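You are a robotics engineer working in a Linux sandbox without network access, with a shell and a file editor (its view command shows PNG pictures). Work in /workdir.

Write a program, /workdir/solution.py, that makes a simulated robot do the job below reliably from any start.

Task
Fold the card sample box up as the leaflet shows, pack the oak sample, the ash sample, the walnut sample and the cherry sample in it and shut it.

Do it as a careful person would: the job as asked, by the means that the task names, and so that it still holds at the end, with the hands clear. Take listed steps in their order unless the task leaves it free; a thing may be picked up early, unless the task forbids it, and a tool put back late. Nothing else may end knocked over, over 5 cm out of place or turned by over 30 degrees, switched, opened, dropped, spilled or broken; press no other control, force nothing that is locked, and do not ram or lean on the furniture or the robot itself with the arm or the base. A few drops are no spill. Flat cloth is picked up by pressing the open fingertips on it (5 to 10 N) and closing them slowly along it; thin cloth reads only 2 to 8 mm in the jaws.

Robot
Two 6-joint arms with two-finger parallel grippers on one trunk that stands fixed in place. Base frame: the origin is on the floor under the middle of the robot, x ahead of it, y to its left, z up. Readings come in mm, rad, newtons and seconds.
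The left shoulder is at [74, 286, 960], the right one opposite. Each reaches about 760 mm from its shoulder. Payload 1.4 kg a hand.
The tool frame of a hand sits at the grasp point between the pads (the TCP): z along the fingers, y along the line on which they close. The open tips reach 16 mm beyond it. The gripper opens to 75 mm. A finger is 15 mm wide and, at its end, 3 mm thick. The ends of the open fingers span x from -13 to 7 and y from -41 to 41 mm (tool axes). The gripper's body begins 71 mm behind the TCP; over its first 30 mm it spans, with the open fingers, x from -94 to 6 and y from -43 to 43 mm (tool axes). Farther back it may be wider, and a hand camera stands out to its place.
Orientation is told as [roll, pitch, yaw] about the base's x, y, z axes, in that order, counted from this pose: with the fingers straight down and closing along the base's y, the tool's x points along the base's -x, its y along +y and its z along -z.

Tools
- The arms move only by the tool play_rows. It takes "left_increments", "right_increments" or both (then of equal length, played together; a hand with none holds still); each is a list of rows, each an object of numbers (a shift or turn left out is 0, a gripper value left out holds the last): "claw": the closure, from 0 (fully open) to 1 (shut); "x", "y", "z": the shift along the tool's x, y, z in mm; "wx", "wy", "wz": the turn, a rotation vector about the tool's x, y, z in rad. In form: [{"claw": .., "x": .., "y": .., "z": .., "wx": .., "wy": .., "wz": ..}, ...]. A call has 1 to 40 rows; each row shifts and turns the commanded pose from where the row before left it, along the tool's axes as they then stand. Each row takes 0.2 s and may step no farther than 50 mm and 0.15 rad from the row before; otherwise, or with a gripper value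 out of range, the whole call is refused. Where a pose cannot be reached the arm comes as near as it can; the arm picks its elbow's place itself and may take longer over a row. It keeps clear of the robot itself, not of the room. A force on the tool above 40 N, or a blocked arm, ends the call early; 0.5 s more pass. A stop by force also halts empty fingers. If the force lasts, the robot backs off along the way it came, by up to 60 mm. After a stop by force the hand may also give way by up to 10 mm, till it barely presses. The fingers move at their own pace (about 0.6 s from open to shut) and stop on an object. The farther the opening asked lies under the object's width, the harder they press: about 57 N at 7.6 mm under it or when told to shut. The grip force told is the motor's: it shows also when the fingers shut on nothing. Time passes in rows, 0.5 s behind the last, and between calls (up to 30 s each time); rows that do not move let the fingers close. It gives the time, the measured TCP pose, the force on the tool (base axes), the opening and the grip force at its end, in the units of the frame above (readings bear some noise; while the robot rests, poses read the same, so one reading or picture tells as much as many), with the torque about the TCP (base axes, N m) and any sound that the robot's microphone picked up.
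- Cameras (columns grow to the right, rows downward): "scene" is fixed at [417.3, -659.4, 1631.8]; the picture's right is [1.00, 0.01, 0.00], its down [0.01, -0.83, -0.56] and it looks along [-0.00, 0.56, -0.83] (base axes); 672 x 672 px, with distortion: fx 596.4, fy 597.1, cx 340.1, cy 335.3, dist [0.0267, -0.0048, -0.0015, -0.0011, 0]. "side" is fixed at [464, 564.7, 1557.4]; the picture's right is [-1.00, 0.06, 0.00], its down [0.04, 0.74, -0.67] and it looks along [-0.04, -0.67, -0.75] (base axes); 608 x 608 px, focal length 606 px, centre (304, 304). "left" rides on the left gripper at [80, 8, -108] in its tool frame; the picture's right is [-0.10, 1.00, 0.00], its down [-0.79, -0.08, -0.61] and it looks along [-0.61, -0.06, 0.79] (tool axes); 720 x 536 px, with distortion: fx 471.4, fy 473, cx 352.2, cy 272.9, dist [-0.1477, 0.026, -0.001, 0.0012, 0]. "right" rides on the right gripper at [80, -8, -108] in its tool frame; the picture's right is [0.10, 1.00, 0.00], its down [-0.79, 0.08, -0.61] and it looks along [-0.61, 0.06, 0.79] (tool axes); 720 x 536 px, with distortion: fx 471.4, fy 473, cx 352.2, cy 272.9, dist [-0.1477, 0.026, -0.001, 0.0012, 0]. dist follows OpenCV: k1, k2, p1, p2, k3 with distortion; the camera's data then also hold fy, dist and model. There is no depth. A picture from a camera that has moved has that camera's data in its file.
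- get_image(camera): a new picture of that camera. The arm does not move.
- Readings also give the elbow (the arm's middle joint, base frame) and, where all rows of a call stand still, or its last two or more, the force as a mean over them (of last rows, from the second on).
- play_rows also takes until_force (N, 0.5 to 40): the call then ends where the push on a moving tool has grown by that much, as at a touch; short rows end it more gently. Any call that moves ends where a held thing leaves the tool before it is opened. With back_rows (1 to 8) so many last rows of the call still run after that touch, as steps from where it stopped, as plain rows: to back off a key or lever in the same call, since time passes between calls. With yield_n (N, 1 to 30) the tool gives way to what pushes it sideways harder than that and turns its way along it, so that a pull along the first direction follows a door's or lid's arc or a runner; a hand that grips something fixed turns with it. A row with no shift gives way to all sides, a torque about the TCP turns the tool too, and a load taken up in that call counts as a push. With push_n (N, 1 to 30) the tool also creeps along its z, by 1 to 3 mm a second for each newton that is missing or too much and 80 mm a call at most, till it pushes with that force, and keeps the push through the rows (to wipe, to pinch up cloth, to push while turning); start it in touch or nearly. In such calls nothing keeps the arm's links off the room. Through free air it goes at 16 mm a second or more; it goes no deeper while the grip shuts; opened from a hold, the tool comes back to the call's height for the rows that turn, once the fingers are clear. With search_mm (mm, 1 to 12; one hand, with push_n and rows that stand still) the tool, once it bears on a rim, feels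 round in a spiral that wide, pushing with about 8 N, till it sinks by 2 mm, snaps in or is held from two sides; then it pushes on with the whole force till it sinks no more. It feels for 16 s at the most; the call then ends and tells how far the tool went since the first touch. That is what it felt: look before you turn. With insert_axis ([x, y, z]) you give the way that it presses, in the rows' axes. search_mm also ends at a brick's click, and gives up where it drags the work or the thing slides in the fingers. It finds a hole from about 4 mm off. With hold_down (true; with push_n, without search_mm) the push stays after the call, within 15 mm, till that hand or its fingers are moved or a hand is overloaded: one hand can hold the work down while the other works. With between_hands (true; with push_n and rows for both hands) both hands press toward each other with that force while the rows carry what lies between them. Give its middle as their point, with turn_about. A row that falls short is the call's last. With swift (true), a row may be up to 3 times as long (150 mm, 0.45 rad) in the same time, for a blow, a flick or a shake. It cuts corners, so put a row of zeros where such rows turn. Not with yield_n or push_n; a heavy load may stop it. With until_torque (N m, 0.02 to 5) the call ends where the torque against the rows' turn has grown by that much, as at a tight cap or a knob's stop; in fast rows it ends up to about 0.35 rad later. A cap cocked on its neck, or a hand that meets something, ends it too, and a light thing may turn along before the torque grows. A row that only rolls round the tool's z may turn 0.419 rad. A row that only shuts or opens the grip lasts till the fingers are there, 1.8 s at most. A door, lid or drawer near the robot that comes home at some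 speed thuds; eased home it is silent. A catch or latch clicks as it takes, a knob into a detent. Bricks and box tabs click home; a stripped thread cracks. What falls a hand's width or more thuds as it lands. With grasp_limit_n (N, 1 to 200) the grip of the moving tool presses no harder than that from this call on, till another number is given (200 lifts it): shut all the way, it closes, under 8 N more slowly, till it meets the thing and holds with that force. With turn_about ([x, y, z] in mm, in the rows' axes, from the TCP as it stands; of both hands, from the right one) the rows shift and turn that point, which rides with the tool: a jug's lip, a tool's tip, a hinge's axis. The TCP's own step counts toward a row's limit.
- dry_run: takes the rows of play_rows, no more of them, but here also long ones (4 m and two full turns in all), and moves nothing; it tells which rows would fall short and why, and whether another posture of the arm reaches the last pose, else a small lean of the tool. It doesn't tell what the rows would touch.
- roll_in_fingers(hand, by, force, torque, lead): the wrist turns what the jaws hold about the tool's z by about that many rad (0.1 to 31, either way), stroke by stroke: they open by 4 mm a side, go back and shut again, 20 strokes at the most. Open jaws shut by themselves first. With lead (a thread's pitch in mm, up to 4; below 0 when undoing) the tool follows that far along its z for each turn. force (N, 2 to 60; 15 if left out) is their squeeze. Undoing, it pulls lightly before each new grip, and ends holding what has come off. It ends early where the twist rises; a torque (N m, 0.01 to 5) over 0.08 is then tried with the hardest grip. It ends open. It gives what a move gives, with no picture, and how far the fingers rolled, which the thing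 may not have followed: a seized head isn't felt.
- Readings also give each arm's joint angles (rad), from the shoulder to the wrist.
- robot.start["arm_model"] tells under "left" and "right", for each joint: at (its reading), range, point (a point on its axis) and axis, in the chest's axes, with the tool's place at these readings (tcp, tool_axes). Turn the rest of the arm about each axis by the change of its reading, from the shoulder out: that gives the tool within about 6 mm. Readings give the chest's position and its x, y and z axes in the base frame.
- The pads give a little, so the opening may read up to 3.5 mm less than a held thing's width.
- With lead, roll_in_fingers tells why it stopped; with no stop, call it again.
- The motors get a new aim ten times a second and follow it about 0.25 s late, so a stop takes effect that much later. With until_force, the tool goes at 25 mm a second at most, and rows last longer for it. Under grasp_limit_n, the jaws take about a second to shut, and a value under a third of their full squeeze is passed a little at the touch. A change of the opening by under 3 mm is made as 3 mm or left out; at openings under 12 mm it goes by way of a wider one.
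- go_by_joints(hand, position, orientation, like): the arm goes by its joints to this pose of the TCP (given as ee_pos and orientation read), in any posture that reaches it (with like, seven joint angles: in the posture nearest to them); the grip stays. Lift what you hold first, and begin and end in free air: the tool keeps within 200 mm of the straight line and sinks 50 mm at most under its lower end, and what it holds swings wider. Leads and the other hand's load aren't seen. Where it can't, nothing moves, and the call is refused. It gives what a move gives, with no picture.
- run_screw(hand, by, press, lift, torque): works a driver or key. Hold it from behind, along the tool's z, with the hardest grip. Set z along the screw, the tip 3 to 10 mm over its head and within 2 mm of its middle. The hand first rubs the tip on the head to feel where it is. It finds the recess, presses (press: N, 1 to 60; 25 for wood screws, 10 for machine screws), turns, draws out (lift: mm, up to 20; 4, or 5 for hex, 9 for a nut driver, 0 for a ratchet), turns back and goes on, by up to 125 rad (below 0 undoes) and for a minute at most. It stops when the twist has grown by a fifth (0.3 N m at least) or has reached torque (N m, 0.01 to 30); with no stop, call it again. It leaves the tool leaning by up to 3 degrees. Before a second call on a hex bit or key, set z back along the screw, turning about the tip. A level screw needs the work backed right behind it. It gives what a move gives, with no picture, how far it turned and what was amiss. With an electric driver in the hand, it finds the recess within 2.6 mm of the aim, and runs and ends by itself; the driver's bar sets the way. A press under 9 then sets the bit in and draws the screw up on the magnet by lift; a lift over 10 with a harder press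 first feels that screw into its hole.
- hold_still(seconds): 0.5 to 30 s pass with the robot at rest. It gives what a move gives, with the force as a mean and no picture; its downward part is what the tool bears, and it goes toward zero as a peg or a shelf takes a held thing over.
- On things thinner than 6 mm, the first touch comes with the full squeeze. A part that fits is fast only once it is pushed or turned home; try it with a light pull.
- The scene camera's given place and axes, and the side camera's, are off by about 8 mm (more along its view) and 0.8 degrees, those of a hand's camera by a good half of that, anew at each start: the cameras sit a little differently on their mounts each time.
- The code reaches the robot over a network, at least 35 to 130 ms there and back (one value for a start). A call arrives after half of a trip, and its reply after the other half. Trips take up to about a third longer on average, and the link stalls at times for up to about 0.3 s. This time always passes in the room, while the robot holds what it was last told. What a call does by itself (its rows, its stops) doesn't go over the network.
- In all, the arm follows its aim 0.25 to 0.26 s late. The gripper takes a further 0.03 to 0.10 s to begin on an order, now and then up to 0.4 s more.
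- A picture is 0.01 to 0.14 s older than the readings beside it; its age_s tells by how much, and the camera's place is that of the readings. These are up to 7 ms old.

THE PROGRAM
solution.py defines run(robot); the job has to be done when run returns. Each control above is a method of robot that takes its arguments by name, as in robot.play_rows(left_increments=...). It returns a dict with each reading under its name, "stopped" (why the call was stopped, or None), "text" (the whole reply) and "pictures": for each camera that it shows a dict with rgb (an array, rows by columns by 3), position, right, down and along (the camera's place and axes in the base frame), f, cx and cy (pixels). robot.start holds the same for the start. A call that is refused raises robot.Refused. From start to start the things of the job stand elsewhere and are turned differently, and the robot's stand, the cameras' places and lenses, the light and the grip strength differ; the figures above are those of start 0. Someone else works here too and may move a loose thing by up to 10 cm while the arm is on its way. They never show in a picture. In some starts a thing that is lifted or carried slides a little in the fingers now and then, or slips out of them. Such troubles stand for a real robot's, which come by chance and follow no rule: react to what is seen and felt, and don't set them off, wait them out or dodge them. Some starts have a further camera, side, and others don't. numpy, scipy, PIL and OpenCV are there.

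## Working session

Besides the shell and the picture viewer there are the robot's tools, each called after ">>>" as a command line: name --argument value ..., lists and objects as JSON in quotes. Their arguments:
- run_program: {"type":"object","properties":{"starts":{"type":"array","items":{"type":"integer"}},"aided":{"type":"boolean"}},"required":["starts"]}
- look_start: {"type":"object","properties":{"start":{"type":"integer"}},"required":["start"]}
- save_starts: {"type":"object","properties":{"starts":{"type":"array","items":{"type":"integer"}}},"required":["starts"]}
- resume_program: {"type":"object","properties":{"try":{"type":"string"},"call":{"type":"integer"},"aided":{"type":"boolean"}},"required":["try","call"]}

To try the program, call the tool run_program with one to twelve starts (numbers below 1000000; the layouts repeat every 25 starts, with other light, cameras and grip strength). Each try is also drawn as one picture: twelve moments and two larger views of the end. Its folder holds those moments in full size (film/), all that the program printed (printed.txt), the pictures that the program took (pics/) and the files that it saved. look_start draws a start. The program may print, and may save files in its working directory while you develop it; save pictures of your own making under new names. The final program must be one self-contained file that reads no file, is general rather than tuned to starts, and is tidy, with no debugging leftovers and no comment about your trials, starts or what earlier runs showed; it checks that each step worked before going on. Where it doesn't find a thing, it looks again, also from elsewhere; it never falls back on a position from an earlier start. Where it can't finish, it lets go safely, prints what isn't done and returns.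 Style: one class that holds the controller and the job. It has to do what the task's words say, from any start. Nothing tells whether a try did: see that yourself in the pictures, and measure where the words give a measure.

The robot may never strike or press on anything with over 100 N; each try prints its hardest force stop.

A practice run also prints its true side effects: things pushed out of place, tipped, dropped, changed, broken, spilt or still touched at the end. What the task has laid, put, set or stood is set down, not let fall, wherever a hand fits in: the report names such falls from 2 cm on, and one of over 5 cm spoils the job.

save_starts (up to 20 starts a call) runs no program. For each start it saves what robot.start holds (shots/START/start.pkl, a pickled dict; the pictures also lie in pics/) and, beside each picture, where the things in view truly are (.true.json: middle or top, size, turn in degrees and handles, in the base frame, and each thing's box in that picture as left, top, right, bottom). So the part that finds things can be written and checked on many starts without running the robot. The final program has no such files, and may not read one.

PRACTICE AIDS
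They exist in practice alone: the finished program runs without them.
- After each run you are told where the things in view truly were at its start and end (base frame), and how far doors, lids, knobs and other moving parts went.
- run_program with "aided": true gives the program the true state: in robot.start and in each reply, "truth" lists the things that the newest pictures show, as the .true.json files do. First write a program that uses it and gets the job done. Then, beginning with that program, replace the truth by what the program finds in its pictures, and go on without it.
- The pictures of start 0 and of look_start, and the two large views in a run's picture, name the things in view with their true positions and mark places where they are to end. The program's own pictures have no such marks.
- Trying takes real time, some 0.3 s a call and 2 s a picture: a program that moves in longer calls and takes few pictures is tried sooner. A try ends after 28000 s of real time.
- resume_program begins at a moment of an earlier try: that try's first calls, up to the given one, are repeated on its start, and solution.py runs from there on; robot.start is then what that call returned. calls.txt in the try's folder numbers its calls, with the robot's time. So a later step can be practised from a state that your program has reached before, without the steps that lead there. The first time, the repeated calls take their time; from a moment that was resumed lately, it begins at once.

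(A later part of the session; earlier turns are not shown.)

```bash
cd /workdir; ls; wc -l *.py; cat lib.py
```

```text
__pycache__
cal1.py
cal2.py
core.py
dev.py
fake.py
fit0.py
fit1.py
geo0.py
id1.py
job.py
last.py
lib.py
model.py
mont.py
o1.py
o2.py
opt.py
pics
reach.py
rect0.py
rect1.py
runs
shots
solution.py
start0
tr.sh
v
   25 cal1.py
   19 cal2.py
  121 core.py
  149 dev.py
   46 fake.py
   51 fit0.py
   52 fit1.py
   37 geo0.py
   23 id1.py
  121 job.py
    8 last.py
  118 lib.py
   99 model.py
   11 mont.py
   12 o1.py
   11 o2.py
   67 opt.py
   14 reach.py
   14 rect0.py
   36 rect1.py
    7 solution.py
 1041 total
import numpy as np, cv2, pickle
from scipy.spatial.transform import Rotation as Rot
from scipy.ndimage import map_coordinates
np.set_printoptions(precision=1,suppress=True,linewidth=160)
R0=np.diag([-1.,1,-1])
def rv(v): return cv2.Rodrigues(np.asarray(v,float))[0]
def lg(R): return Rot.from_matrix(R).as_rotvec()
def TF(R=np.eye(3),p=(0,0,0)):
    T=np.eye(4);T[:3,:3]=R;T[:3,3]=p;return T
def inv(T): return TF(T[:3,:3].T,-T[:3,:3].T@T[:3,3])
def ap(T,P): return np.asarray(P,float)@T[:3,:3].T+T[:3,3]
def unit(v): v=np.asarray(v,float); return v/np.linalg.norm(v)
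def ortho(R): u,_,vt=np.linalg.svd(R); return u@vt
def rpy2R(o): return Rot.from_euler('xyz',o).as_matrix()@R0
def R2rpy(R): return Rot.from_matrix(R@R0).as_euler('xyz')
def lerp(A,B,t): return TF(A[:3,:3]@rv(t*lg(A[:3,:3].T@B[:3,:3])),A[:3,3]*(1-t)+B[:3,3]*t)
def about(p,a,q):
    R=rv(np.asarray(a,float)*q); return TF(R,p-R@p)
J6=[0,1,3,4,5,6]
class Kin:
    def __init__(s,start,h):
        m=start['arm_model'][h]; C=TF(ortho(np.array(start['chest axes']).T),start['chest position'])
        s.at=np.array(m['at'])[J6]; s.rng=np.array(m['range'])[J6]
        s.pt=ap(C,np.array(m['point'])[J6]); s.ax=np.array([unit(C[:3,:3]@m['axis'][j]) for j in J6])
        s.T0=C@TF(ortho(np.array(m['tool_axes']).T),m['tcp'])
    def chain(s,q):
        T=np.eye(4);P=[];A=[]
        for j in range(6):
            P.append(ap(T,s.pt[j]));A.append(T[:3,:3]@s.ax[j]); T=T@about(s.pt[j],s.ax[j],q[j]-s.at[j])
        return T@s.T0,np.array(P),np.array(A)
    def fk(s,q): return s.chain(q)[0]
    def jac(s,q):
        T,P,A=s.chain(q); return T,np.r_[np.cross(A,T[:3,3]-P).T,A.T]
    def ik(s,G,q=None,n=60):
        q=np.array(s.at if q is None else q); W=np.array([1,1,1,200,200,200.])
        for k in range(n):
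            T,J=s.jac(q); e=np.r_[G[:3,3]-T[:3,3],lg(G[:3,:3]@T[:3,:3].T)]*W
            if np.linalg.norm(e)<.05: break
            J=J*W[:,None]; d=np.linalg.solve(J.T@J+25*np.eye(6),J.T@e); d*=min(1,.3/abs(d).max())
            q=np.clip(q+d,s.rng[:,0],s.rng[:,1])
        return q,np.linalg.norm(e)
def camT(p): return TF(ortho(np.array([p['right'],p['down'],p['along']]).T),p['position'])
def proj(p,C,P):
    q=(np.asarray(P,float)-C[:3,3])@C[:3,:3]; z=np.maximum(q[...,2],1)
    x=q[...,0]/z; y=q[...,1]/z; k=p.get('dist')
    if k is not None:
        k1,k2,p1,p2,k3=k; r2=np.minimum(x*x+y*y,2); f=1+k1*r2+k2*r2*r2+k3*r2**3
        x,y=x*f+2*p1*x*y+p2*(r2+2*x*x), y*f+p1*(r2+2*y*y)+2*p2*x*y
    return np.stack([p['f']*x+p['cx'],p.get('fy',p['f'])*y+p['cy']],-1)
def tool(p,z=(0,0,-1),x=(-1,0,0)):
    z=unit(z); x=np.asarray(x,float); x=unit(x-z*(x@z)); return TF(np.c_[x,np.cross(z,x),z],p)
class Dev:
    def __init__(s,robot):
        s.r=robot; s.st=robot.start; s.log=[]; s.last=robot.start
        if 'arm_model' not in s.st: s.st=dict(pickle.load(open('/workdir/shots/0/start.pkl','rb')),**s.st)
        s.kin={h:Kin(s.st,h) for h in('left','right')}
        s.cmd={h:s.meas(h) for h in s.kin}; s.T={}
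    def meas(s,h): return TF(rpy2R(s.last[h+'_orientation']),s.last[h+'_ee_pos'])
    def q(s,h): return np.array(s.last[h+'_joint angles'])[J6]
    def note(s,r):
        if 'left_ee_pos' in r: s.last=r
        for t in r.get('truth',[]): s.T[t['name'].replace('card sample box','').strip()]=t
        s.log.append({k:v for k,v in r.items() if k!='text'}); return r
    def pic(s,c): return s.note(s.r.get_image(camera=c))['pictures'][c]
    def goto(s,h,G):
        s.note(s.r.go_by_joints(hand=h,position=list(G[:3,3]),orientation=list(R2rpy(G[:3,:3])))); s.cmd[h]=G.copy()
    def play(s,ways,step=25,turn=.12,**kw):
        n=max(len(w) for w in ways.values()); rows={h:[] for h in ways}
        for k in range(n):
            G={};m=1
            for h,w in ways.items():
                g=w[min(k,len(w)-1)]; g=g if isinstance(g,tuple) else (g,None)
                G[h]=(s.cmd[h] if g[0] is None else g[0],g[1]); D=inv(s.cmd[h])@G[h][0]
                m=max(m,int(np.ceil(max(np.linalg.norm(D[:3,3])/step,np.linalg.norm(lg(D[:3,:3]))/turn))))
            for h in ways:
                A=s.cmd[h]
                for i in range(m):
                    B=lerp(A,G[h][0],(i+1)/m); D=inv(s.cmd[h])@B; s.cmd[h]=B
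                    row=dict(zip(['x','y','z','wx','wy','wz'],map(float,np.round(np.r_[D[:3,3],lg(D[:3,:3])],6))))
                    if G[h][1] is not None: row['claw']=float(G[h][1])
                    rows[h].append(row)
        N=len(next(iter(rows.values())))
        for a in range(0,N,40):
            r=s.note(s.r.play_rows(**{h+'_increments':v[a:a+40] for h,v in rows.items()},**kw))
            if r['stopped']:
                print('STOPPED',r['stopped'])
                for h in ways: s.cmd[h]=s.meas(h)
                break
            short=[k+': '+v for k,v in r.items() if 'out of reach' in k]
            if short: print('SHORT',short); s.save(); raise RuntimeError('short')
        return r
    def save(s,n='log.pkl'): pickle.dump((s.st,s.log),open(n,'wb'))
    def box(s):
        b=s.T['']; a=np.radians(b['yaw']); return TF(rv([0,0,a]),[b['centre'][0],b['centre'][1],740])
def grav(K,q):
    T,P,A=K.chain(q); cs=[(P[1]+P[2])/2,(P[2]+P[3])/2,(P[3]+P[4])/2,P[4],ap(T,[-40,0,-100])]; m=[1.2,.9,.45,.4,.7]
    return np.array([sum(m[k]*np.cross(cs[k]-P[j],[0,0,-9.81e-3])@A[j] for k in range(max(j-1,0),5)) for j in range(6)])
def trueT(K,x,q): return TF(rv(x[27:30]),x[24:27])@K.fk(q+x[:6]+x[12:18]*grav(K,q))
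class Exp(Dev):
    def __init__(s,robot,start=1):
        super().__init__(robot); s.note(robot.start); X=pickle.load(open('/workdir/v/calx.pkl','rb')); s.X={h:X[start,h] for h in s.kin}
        s.seed={h:s.q(h) for h in s.kin}
    def true(s,h): return trueT(s.kin[h],s.X[h],s.q(h))@inv(s.kin[h].fk(s.q(h)))@s.meas(h)
    def tip(s,h): return ap(inv(s.B),ap(s.true(h),[0,0,16]))
    def c(s,h,G):
        K=s.kin[h]; q=s.seed[h]; C=G
        for k in range(3):
            q,e=K.ik(C,q); C=G@inv(trueT(K,s.X[h],q))@K.fk(q)
        if e>1: print('UNREACH',h,G[:3,3],e,q)
        else: s.seed[h]=q
        return C
    def P(s,h,p,z=(0,0,-1),x=(-1,0,0),at=(0,0,16)): return s.c(h,s.B@tool(p,z,x)@TF(p=-np.array(at,float)))
    def state(s,tag='',hs=('left','right')):
        ab=lambda n:''.join(w[0] for w in n.split())+('f' if n.endswith('flap') else '')
        r=s.log[-1]; T={t['name'].replace('card sample box','').strip():t for t in r.get('truth',[])}
        b=T.get('',s.T['']); 
        o=' '.join('%s=%.0f'%(ab(n),t['now']) for n,t in sorted(T.items()) if abs(t.get('now',0))>.7)
        print(tag,'|',' '.join('%s %s F%s'%(h[0],s.tip(h),np.round(s.last[h+'_ft_force']).astype(int)) for h in hs),'| box',np.array(b['centre']).astype(int),int(b['yaw']),b['tilt'],o,s.last.get('sound',''))
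```

```bash
cd /workdir; cat dev.py; cat model.py; cat solution.py
```

```text
from lib import *
import glob,os
KP=np.array([80,80,80,10,10,10.]); BAND=np.array([5,15,8,11,11,10])*1e-3
TIP=np.array([0,0,16.]); L,R='left','right'; U,V,UP=np.eye(3); rad=np.radians
sin=lambda a:np.sin(rad(a)); cos=lambda a:np.cos(rad(a)); tan=lambda a:np.tan(rad(a))
class Way:
    """true pose of the TCP, the force the tool is to apply (base axes) at a tool point, the jaw opening"""
    def __init__(s,T,F=(0,0,0),at=TIP,gap=None,M=(0,0,0),free=()):
        s.T=T; s.F=np.array(F,float); s.M=np.cross(T[:3,:3]@at,s.F)/1000+M; s.gap=gap; s.at=np.array(at,float); s.free=free
    def to(s,o,t):
        w=Way(lerp(s.T,o.T,t),s.F*(1-t)+o.F*t,s.at*(1-t)+o.at*t,o.gap,free=o.free); w.M=s.M*(1-t)+o.M*t; return w
    def plus(s,w):
        o=s.to(s,0); o.F=s.F+w[:3]; o.M=s.M+w[3:]+np.cross(s.T[:3,:3]@s.at,w[:3])/1000; return o
    def up(s,d): return Way(TF(p=np.asarray(d)*(UP if np.ndim(d)==0 else 1))@s.T,at=s.at,gap=s.gap)
class Core:
    maxlean=25
    def __init__(s,robot,start,ck=None):
        s.r=robot; s.st=robot.start; s.T={}; s.calls=0; s.done=[]; s.fake=type(robot).__name__=='Fake'; s.no=start; s.pics=[]
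        if ck:
            o=pickle.load(open('/workdir/runs/%03d_start%d/ck_%s.pkl'%(ck[0],start,ck[1]),'rb')); o.pop('fake'); s.__dict__.update(o)
            if s.fake: robot.set(s.qc,s.T); print('resume at call',s.calls)
            elif 'left_ee_pos' in robot.start: assert np.allclose(robot.start['left_ee_pos'],s.last['left_ee_pos'],atol=3),'wrong checkpoint'
            return
        s.note(robot.start); s.kin={h:Kin(s.st,h) for h in(L,R)}
        X=pickle.load(open('/workdir/v/calx.pkl','rb')); s.X={h:X[start,h] for h in s.kin}
        s.cmd={h:s.meas(h) for h in s.kin}; s.w={}; s.way={}; s.qd={}; s.fr={}; s.qc={}
        for h in s.kin: s.sync(h)
    def stage(s,name,f,*a):
        if name in s.done: return
        f(*a); s.done.append(name); print('== %s done, call %d'%(name,s.calls),s.r.worst if s.fake else '')
        if s.fake: s.r.worst={}
        o={k:v for k,v in s.__dict__.items() if k not in('r','pics')}; o['st']={k:v for k,v in s.st.items() if k!='pictures'}
        pickle.dump(o,open('ck_%s.pkl'%name,'wb'))
    def call(s,name,**kw):
        r=getattr(s.r,name)(**kw); s.calls+=1; s.note(r)
        if not s.fake and hasattr(s,'B'):
            with open('trace.txt','a') as f: s.state(str(s.calls),file=f,full=True)
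        return r
    def sync(s,h): s.qc[h]=s.qd[h]=s.q(h); s.way[h]=Way(s.true(h)); s.fr[h]=np.zeros(6); s.w[h]=np.zeros(6)
    def meas(s,h): return TF(rpy2R(s.last[h+'_orientation']),s.last[h+'_ee_pos'])
    def q(s,h):
        q=np.array(s.last[h+'_joint angles'])[J6]; T,J=s.kin[h].jac(q); J=J[:3]
        return q+J.T@np.linalg.solve(J@J.T+1e4*np.eye(3),s.last[h+'_ee_pos']-T[:3,3])
    def note(s,r):
        if 'left_ee_pos' in r: s.last={k:v for k,v in r.items() if k!='pictures'}
        if r.get('sound'): print('   SOUND',r['sound'])
        s.seen=[]
        for t in r.get('truth',[]):
            n=t['name'].replace('card sample box','').strip(); n=''.join(w[0] for w in n.split())+('f' if n.endswith('flap') else '') if 'moves' in t else n
            s.T[n]=t; s.seen.append(n)
        return r
    def pic(s,c): return s.call('get_image',camera=c)['pictures'][c]
    def box(s):
        b=s.T['']; a=rad(b['yaw']); B=TF(rv([0,0,a]),[b['centre'][0],b['centre'][1],740])
        if s.fake: return B
        pv={'ls':(-91.6,0),'rs':(91.6,0),'fw':(0,-76.6),'bw':(0,76.6)}; flat=lambda n:n in s.seen and abs(s.T[n]['now'])<3
        if flat('bw'): pv['l']=(0,124.5)
        if flat('bw') and flat('l'): pv['lff']=(0,267.6)
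        if flat('fw'): pv['wt']=(0,-124.5)
        A=np.array([complex(*p) for n,p in pv.items() if n in s.seen]+[0]); Z=np.array([complex(*s.T[n]['pivot'][:2]) for n in pv if n in s.seen]+[complex(*b['centre'][:2])])
        if len(A)<4: return B
        a=np.angle(((Z-Z.mean())*np.conj(A-A.mean())).sum()); t=Z.mean()-A.mean()*np.exp(1j*a); return TF(rv([0,0,a]),[t.real,t.imag,740])
    def load(s,h):
        e=s.qc[h]-s.q(h); return KP*(e-np.clip(e,-BAND,BAND))
    def true(s,h):
        if s.fake and h in s.way: return s.way[h].T
        q=s.q(h); x=s.X[h]; K=s.kin[h]; return TF(rv(x[27:30]),x[24:27])@K.fk(q+x[:6]+x[12:18]*(grav(K,q)-.7*s.load(h)))
    def solve(s,h,w,seed):
        """joints for a way point; where the joints run out, the tool leans about its working point"""
        x=s.X[h]; K=s.kin[h]; G=inv(TF(rv(x[27:30]),x[24:27]))@w.T; p=ap(G,w.at); q=seed+x[:6]
        lo=K.rng[:,0]+[.1,.1,.45,.1,.15,.1]+x[:6]; hi=K.rng[:,1]-[.1,.1,.1,.08,.15,.1]+x[:6]; Wt=np.array([1,1,1,25,25,25.])
        for k in range(60):
            T,J=K.jac(q); Jp=np.r_[J[:3]+np.cross(J[3:].T,T[:3,:3]@w.at).T,J[3:]]*Wt[:,None]; e=np.r_[p-ap(T,w.at),lg(G[:3,:3]@T[:3,:3].T)]*Wt; g=Jp.T@e
            Jp=Jp*~((q<=lo)&(g<0)|(q>=hi)&(g>0)); d=np.linalg.solve(Jp.T@Jp+4*np.eye(6),Jp.T@e)
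            q=np.clip(q+d*min(1,.25/(abs(d).max()+1e-9)),lo,hi)
            if abs(d).max()<1e-4: break
        s.leaned=np.degrees(np.linalg.norm(e[3:])/25); tau=J.T@np.r_[w.F/1000,w.M]
        if np.linalg.norm(e[:3])>2 or s.leaned>s.maxlean: raise RuntimeError('UNREACH %s %s %s %s'%(h,p,e,np.round(q,2).tolist()))
        if s.fake and s.leaned>1.5: s.r.worst[h+' leaned']=max(s.r.worst.get(h+' leaned',(0,)),(round(s.leaned),round(p[2]-740),'call %d'%s.calls))
        return q-x[:6]-x[12:18]*(grav(K,q)-.7*tau),tau
    def row(s,h,qc,gap=None):
        K=s.kin[h]; s.qc[h]=qc=np.clip(qc,K.rng[:,0]+.01,K.rng[:,1]-.01); C=K.fk(qc); D=inv(s.cmd[h])@C; s.cmd[h]=C
        row=dict(zip(['x','y','z','wx','wy','wz'],map(float,np.round(np.r_[D[:3,3],lg(D[:3,:3])],6))))
        if gap is not None: row['claw']=float(np.clip(1-gap/75,0,1))
        return row
    def send(s,rows,**kw):
        for a in range(0,len(next(iter(rows.values()))),40):
            r=s.call('play_rows',**{h+'_increments':v[a:a+40] for h,v in rows.items()},**kw)
            short=[k+': '+v for k,v in r.items() if 'out of reach' in k]
            if r['stopped'] or short: s.state('STOPPED'); print(r['stopped'],short); raise RuntimeError('stop')
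        return r
    def go(s,ways,step=25,turn=.1,**kw):
        rows={h:[] for h in ways}
        for h in ways: s.way[h]=s.way[h].plus(s.w[h]); s.w[h]=np.zeros(6)
        for G in s.path(ways,step,turn): s.aim(G,rows)
        return s.send(rows,**kw)
    def joints(s,ways):
        """swing the joints straight to these poses"""
        rows={h:[] for h in ways}; A={h:s.qd[h] for h in ways}; Q={h:s.solve(h,w,s.kin[h].at)[0] for h,w in ways.items()}
        n=int(max(abs(Q[h]-A[h]).max() for h in ways)/.06)+1
        for i in range(n):
            x=s.X; s.aim({h:Way(trueT(s.kin[h],x[h],A[h]+(Q[h]-A[h])*(i+1)/n),gap=ways[h].gap) for h in ways},rows)
        return s.send(rows)
    def path(s,ways,step,turn,dF=4):
        ways={h:w if isinstance(w,list) else [w] for h,w in ways.items()}; A={h:s.way[h] for h in ways}
        for k in range(max(map(len,ways.values()))):
            G={h:w[min(k,len(w)-1)] for h,w in ways.items()}; m=1
            for h,g in G.items():
                D=inv(A[h].T)@g.T; m=max(m,int(np.ceil(max(np.linalg.norm(D[:3,3])/step,np.linalg.norm(lg(D[:3,:3]))/turn,np.linalg.norm(g.F-A[h].F)/dF)-1e-6)))
            for i in range(m): yield {h:A[h].to(g,(i+1)/m) for h,g in G.items()}
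            A=G
    def aim(s,G,rows):
        Q={}; n=1
        for h,w in G.items():
            q,tau=s.solve(h,w.plus(s.w[h]),s.qd[h]); s.fr[h]=np.clip(s.fr[h]+(q-s.qd[h])/.003,-1,1); s.qd[h]=q; s.way[h]=w
            tau*=min(1,.29/(abs(tau/KP).max()+1e-9)); Q[h]=(s.qc[h],q+tau/KP+BAND*s.fr[h],w.gap); D=inv(s.cmd[h])@s.kin[h].fk(Q[h][1])
            n=max(n,int(np.ceil(max(np.linalg.norm(D[:3,3])/45,np.linalg.norm(lg(D[:3,:3]))/.135))))
        for j in range(n):
            for h,(a,b,gap) in Q.items(): rows[h].append(s.row(h,a+(b-a)*(j+1)/n,gap))
        if s.fake: s.r.check(s)
        return rows
    def lever(s,h):
        T,J=s.kin[h].jac(s.q(h)); return (J[:3]+np.cross(J[3:].T,T[:3,:3]@s.way[h].at).T)/1000
    def force(s,h): return np.linalg.lstsq(s.lever(h).T/(KP*BAND)[:,None],(s.qc[h]-s.q(h))/BAND,rcond=None)[0]
    def correct(s,h,gain,cap):
        w=s.way[h]; e=(ap(w.T,w.at)-ap(s.true(h),w.at))/1000; J=s.lever(h); K=np.linalg.inv(J/KP@J.T); P=np.eye(3)
        for n in w.free: n=unit(P@n); P-=np.outer(n,n)
        f=P@(s.w[h][:3]+gain*K@P@e); s.w[h][:3]=f*min(1,cap/(np.linalg.norm(f)+1e-9)); return np.linalg.norm(P@e)*1000
    def servo(s,ways,step=6,turn=.06,gain=.7,tol=1.5,extra=3,cap=10,each=None,**kw):
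        for G in s.path(ways,step,turn,6):
            s.send(s.aim(G,{h:[] for h in G}),**kw); e=max(s.correct(h,gain,cap) for h in G)
            if each: each()
        for k in range(extra):
            if e<tol: break
            s.send(s.aim(G,{h:[] for h in G}),**kw); e=max(s.correct(h,gain,cap) for h in G)
        return e
    def err(s,h):
        T=s.true(h); w=s.way[h]; return np.r_[ap(T,w.at)-ap(w.T,w.at),np.degrees(lg(T[:3,:3]@w.T[:3,:3].T))]
    def W(s,p,z=-UP,x=-U,F=(0,0,0),gap=None,pad=None,free=(),at=TIP):
        """a way point in the box frame; with pad, p is the end of the pad on that side"""
        A=s.B[:3,:3]; T=tool(ap(s.B,p),A@z,A@x); at=np.array(at,float)
        if pad is not None: at[:2]=np.clip(-100*T[2,0],-5,6.5),np.sign(T[:3,1]@A@pad)*gap/2
        return Way(T@TF(p=-at),A@F,at,gap,free=[A@n for n in free])
    def state(s,tag='',hs=(L,R),file=None,full=False):
        if s.fake: return
        b=s.T['']; Rb=s.B[:3,:3].T; I=lambda v:str(np.round(v).astype(int).tolist()).replace(' ','')
        o=' '.join('%s=%.0f'%(n,s.T[n]['now']) for n in sorted(s.seen) if abs(s.T[n].get('now',0))>1.5)
        more=lambda h:'p%s r%s '%(I(ap(inv(s.B),ap(s.way[h].T,s.way[h].at))),I(Rb@s.err(h)[3:])) if full else ''
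        print(tag,'|',' | '.join('%s %se%s F%s w%s g%.0f'%(h[0],more(h),I(Rb@s.err(h)[:3]),str(np.round(Rb@s.force(h),1).tolist()).replace(' ',''),I(Rb@(s.w[h][:3]+s.way[h].F)),s.last[h+'_finger_gap']) for h in hs),'| box',I(ap(inv(s.B),b['centre'])),int(b['yaw']),b['tilt'] or '',o,file=file)
from lib import *
from scipy.spatial import ConvexHull
# box: name -> (parent, pivot(u,v), axis, polygon)
def _mir(P): return [(-u,v) for u,v in P]
def _sym(P): return P+_mir(P)[::-1]
PAN={'base':(None,None,None,_sym([(91.6,-76.6),(91.6,76.6)]))}
for s,n in((1,'r'),(-1,'l')):
    m=(lambda P:P) if s>0 else _mir
    PAN[n+'s']=('base',(91.6*s,0),(0,-s,0),m([(91.6,-73.2),(139.4,-73.2),(139.4,73.2),(91.6,73.2)]))
    PAN[n+'fe']=(n+'s',(0,-73.2),(-1,0,0),m([(94.8,-73.2),(94.8,-133.1),(128,-133.1),(137.6,-112.5),(137.6,-73.2)]))
    PAN[n+'be']=(n+'s',(0,73.2),(1,0,0),m([(94.8,73.2),(137.6,73.2),(137.6,108.5),(128.3,129),(94.8,129)]))
PAN['fw']=('base',(0,-76.6),(-1,0,0),_sym([(91.5,-124.5),(91.5,-76.6)]))
PAN['wt']=('fw',(0,-124.5),(-1,0,0),_sym([(88.6,-131.4),(88.6,-124.5)]))
PAN['iw']=('wt',(0,-131.4),(-1,0,0),_sym([(85.7,-177.4),(88.6,-131.4)]))
PAN['bw']=('base',(0,76.6),(1,0,0),_sym([(91.5,76.6),(91.5,124.5)]))
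PAN['l']=('bw',(0,124.5),(1,0,0),_sym([(87,124.5),(87,267.6)]))
PAN['lff']=('l',(0,267.6),(1,0,0),_sym([(82.5,267.6),(70.3,308.3)]))
for s,n in((1,'r'),(-1,'l')):
    m=(lambda P:P) if s>0 else _mir
    PAN[n+'lw']=('l',(87*s,0),(0,-s,0),m([(87,130),(101,135.6),(112,148),(120,161.5),(127,176),(127,246),(87,262)]))
def frames(ang):
    F={}
    for n,(par,pv,ax,poly) in PAN.items():
        F[n]=np.eye(4) if par is None else F[par]@about(np.array([*pv,1.5]),ax,np.radians(ang.get(n,0)))
    return F
def panels(B,ang):
    return {n:ap(B@F,[(u,v,z) for z in(0,3) for u,v in PAN[n][3]]) for n,F in frames(ang).items()}
def finger(gap):
    out=[]
    for s in(1,-1):
        lv=[(16,-5,0,2.5),(-10,-29,.6,7),(-34,-52,1.8,16.5),(-47,-70,2.5,22),(-53,-94,3,24),(-68,-94,3,24)]
        for a,b in zip(lv,lv[1:]):
            out.append(np.array([(x,s*(gap/2+y),z) for z,x0,y0,y1 in(a,b) for x in(x0,6.5) for y in(y0,y1)]))
    return out
def boxpts(a,b): return np.array([(x,y,z) for x in(a[0],b[0]) for y in(a[1],b[1]) for z in(a[2],b[2])],float)
def cyl(a,b,r,n=10):
    a=np.array(a,float);b=np.array(b,float);d=unit(b-a);e=unit(np.cross(d,[.3,.5,.81]));f=np.cross(d,e)
    return np.array([p+r*(np.cos(t)*e+np.sin(t)*f) for p in(a,b) for t in np.arange(n)*2*np.pi/n])
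def hand(h,gap):
    y=8 if h=='left' else -8
    return finger(gap)+[boxpts((-94,-43,-88),(6,43,-68)),cyl((-44,0,-88),(-44,0,-190),29),boxpts((-85,-15,-115),(-60,15,-88)),cyl((-20,0,-118),(85,y,-118),5),ap(TF(rv([0,-.657,0]),[89,y,-120]),boxpts((-12,-12,-12),(12,12,12)))]
def arm(K,q,h,gap):
    T,P,A=K.chain(q); out=[ap(T,p) for p in hand(h,gap)]
    o=A[4]*np.sign(A[4]@(P[4]-ap(T,[-44,0,-167])))
    d=unit(P[3]-P[2]); n=np.cross(A[2],d); n*=np.sign(n@(np.cross(A[2],unit(P[3]-P[2])))) ; up=np.cross(d,A[2]) if h=='left' or 1 else None
    f=rv(A[2]*np.arctan2(60,245))@d; e=P[2]+.45*(P[3]-245*f-P[2])
    out+=[cyl(P[4]-o*5,P[4]+o*63,31),cyl(P[4]+o*12,P[4]+o*12+(P[3]-P[4]+o*40.5),24),cyl(P[3]-A[3]*36,P[3]+A[3]*36,33),cyl(e,P[3],32),np.r_[cyl(P[2]-A[2]*42,P[2]+A[2]*42,36),cyl(e+f*20-A[2]*42,e+f*20+A[2]*42,30)],cyl(P[1],P[2],33)]
    return out
def gjk(A,B):
    """distance between two convex hulls (0 if they overlap)"""
    from scipy.optimize import nnls
    D=(A[:,None]-B[None]).reshape(-1,3); w,_=nnls(np.r_[D.T,np.full((1,len(D)),1e3)],np.array([0,0,0,1e3])); return np.linalg.norm(D.T@w/w.sum())
def dist(As,Bs,cap=60):
    best=(cap,None,None); cb=[(b.mean(0),np.linalg.norm(b-b.mean(0),axis=1).max()) for b in Bs]
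    for i,a in enumerate(As):
        c=a.mean(0); r=np.linalg.norm(a-c,axis=1).max()
        for j,b in enumerate(Bs):
            if np.linalg.norm(c-cb[j][0])-r-cb[j][1]<best[0]:
                x=gjk(a,b)
                if x<best[0]: best=(x,i,j)
    return best
def draw(groups,eye,at,size=500,scale=1.1,up=(0,0,1),label=''):
    d=unit(np.array(at,float)-eye); r=unit(np.cross(d,up)); dn=np.cross(d,r); R=np.array([r,dn,d])
    im=np.full((size,size,3),235,np.uint8); zb=np.full((size,size),1e9)
    for hulls,col in groups:
        for H in hulls:
            Q=(H-at)@R.T*scale+[size/2,size/2,0]; ch=ConvexHull(Q)
            for s,e in zip(ch.simplices,ch.equations):
                if e[2]>-1e-3: continue
                t=Q[s]; x0,y0=np.maximum(t[:,:2].min(0).astype(int),0); x1,y1=np.minimum(t[:,:2].max(0).astype(int)+2,size)
                if x1<=x0 or y1<=y0: continue
                m=np.zeros((y1-y0,x1-x0),np.uint8); cv2.fillConvexPoly(m,np.round((t[:,:2]-[x0,y0])*8).astype(np.int32),1,shift=3)
                Y,X=np.mgrid[y0:y1,x0:x1]; z=np.clip(-(e[0]*X+e[1]*Y+e[3])/e[2],t[:,2].min(),t[:,2].max()); m=(m>0)&(z<zb[y0:y1,x0:x1])
                zb[y0:y1,x0:x1][m]=z[m]; im[y0:y1,x0:x1][m]=np.array(col)*(.35+.65*abs(e[:3]@unit([.35,.5,.8])))
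    cv2.putText(im,label,(4,16),0,.5,(0,0,0),1); return im
ST=pickle.load(open('/workdir/shots/1/start.pkl','rb')); KIN={h:Kin(ST,h) for h in('left','right')}
def solve(h,G):
    best=None
    for q0 in [KIN[h].at,[.4,.9,1.2,1,1.57,0],[.4,.7,2,0,1,-1],[.4,.7,2,0,2,1]]:
        q,e=KIN[h].ik(G,q0)
        if best is None or e<best[1]: best=(q,e)
        if e<.1: break
    return best
def scene(B,ang,hands,label='',views=None,size=440,scale=1.0):
    """hands: {h:(G true pose in world, gap)}"""
    A={};o=label
    for h,(G,gap) in hands.items():
        q,e=solve(h,G); A[h]=arm(KIN[h],q,h,gap); m=np.minimum(q-KIN[h].rng[:,0],KIN[h].rng[:,1]-q)
        o+=' | %s e%.0f lim j%d %.2f low %.0f'%(h[0],e,m.argmin()+1,m.min(),min(a[:,2].min() for a in A[h][1:5]+A[h][6:])-740)
    if len(A)==2: o+=' | arms %.0f (%s,%s)'%dist(A['left'],A['right'],99)
    Pn=panels(B,ang)
    for h in A:
        o+=' | '+h[0]+':'+','.join('%s%.0f'%(n,x) for n,p in Pn.items() for x in [dist(A[h][:15],[p],8)[0]] if x<8)
    print(o)
    if views:
        g=[(list(Pn.values()),(100,170,215))]+[(A[h],(200,120,100) if h=='left' else (110,190,110)) for h in A]
        at=B[:3,3]+[0,0,70]
        return [draw(g,at+np.array(v,float),at,size,scale,label=label) for v in views]
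    return []
import sys,re; sys.path.insert(0,'/workdir')
from job import *
def run(robot):
    s=Job(robot,12,(45,'roll')); A=np.array
    try:
        s.stage('hook',s.hook)
    except RuntimeError as e: print(e)
```

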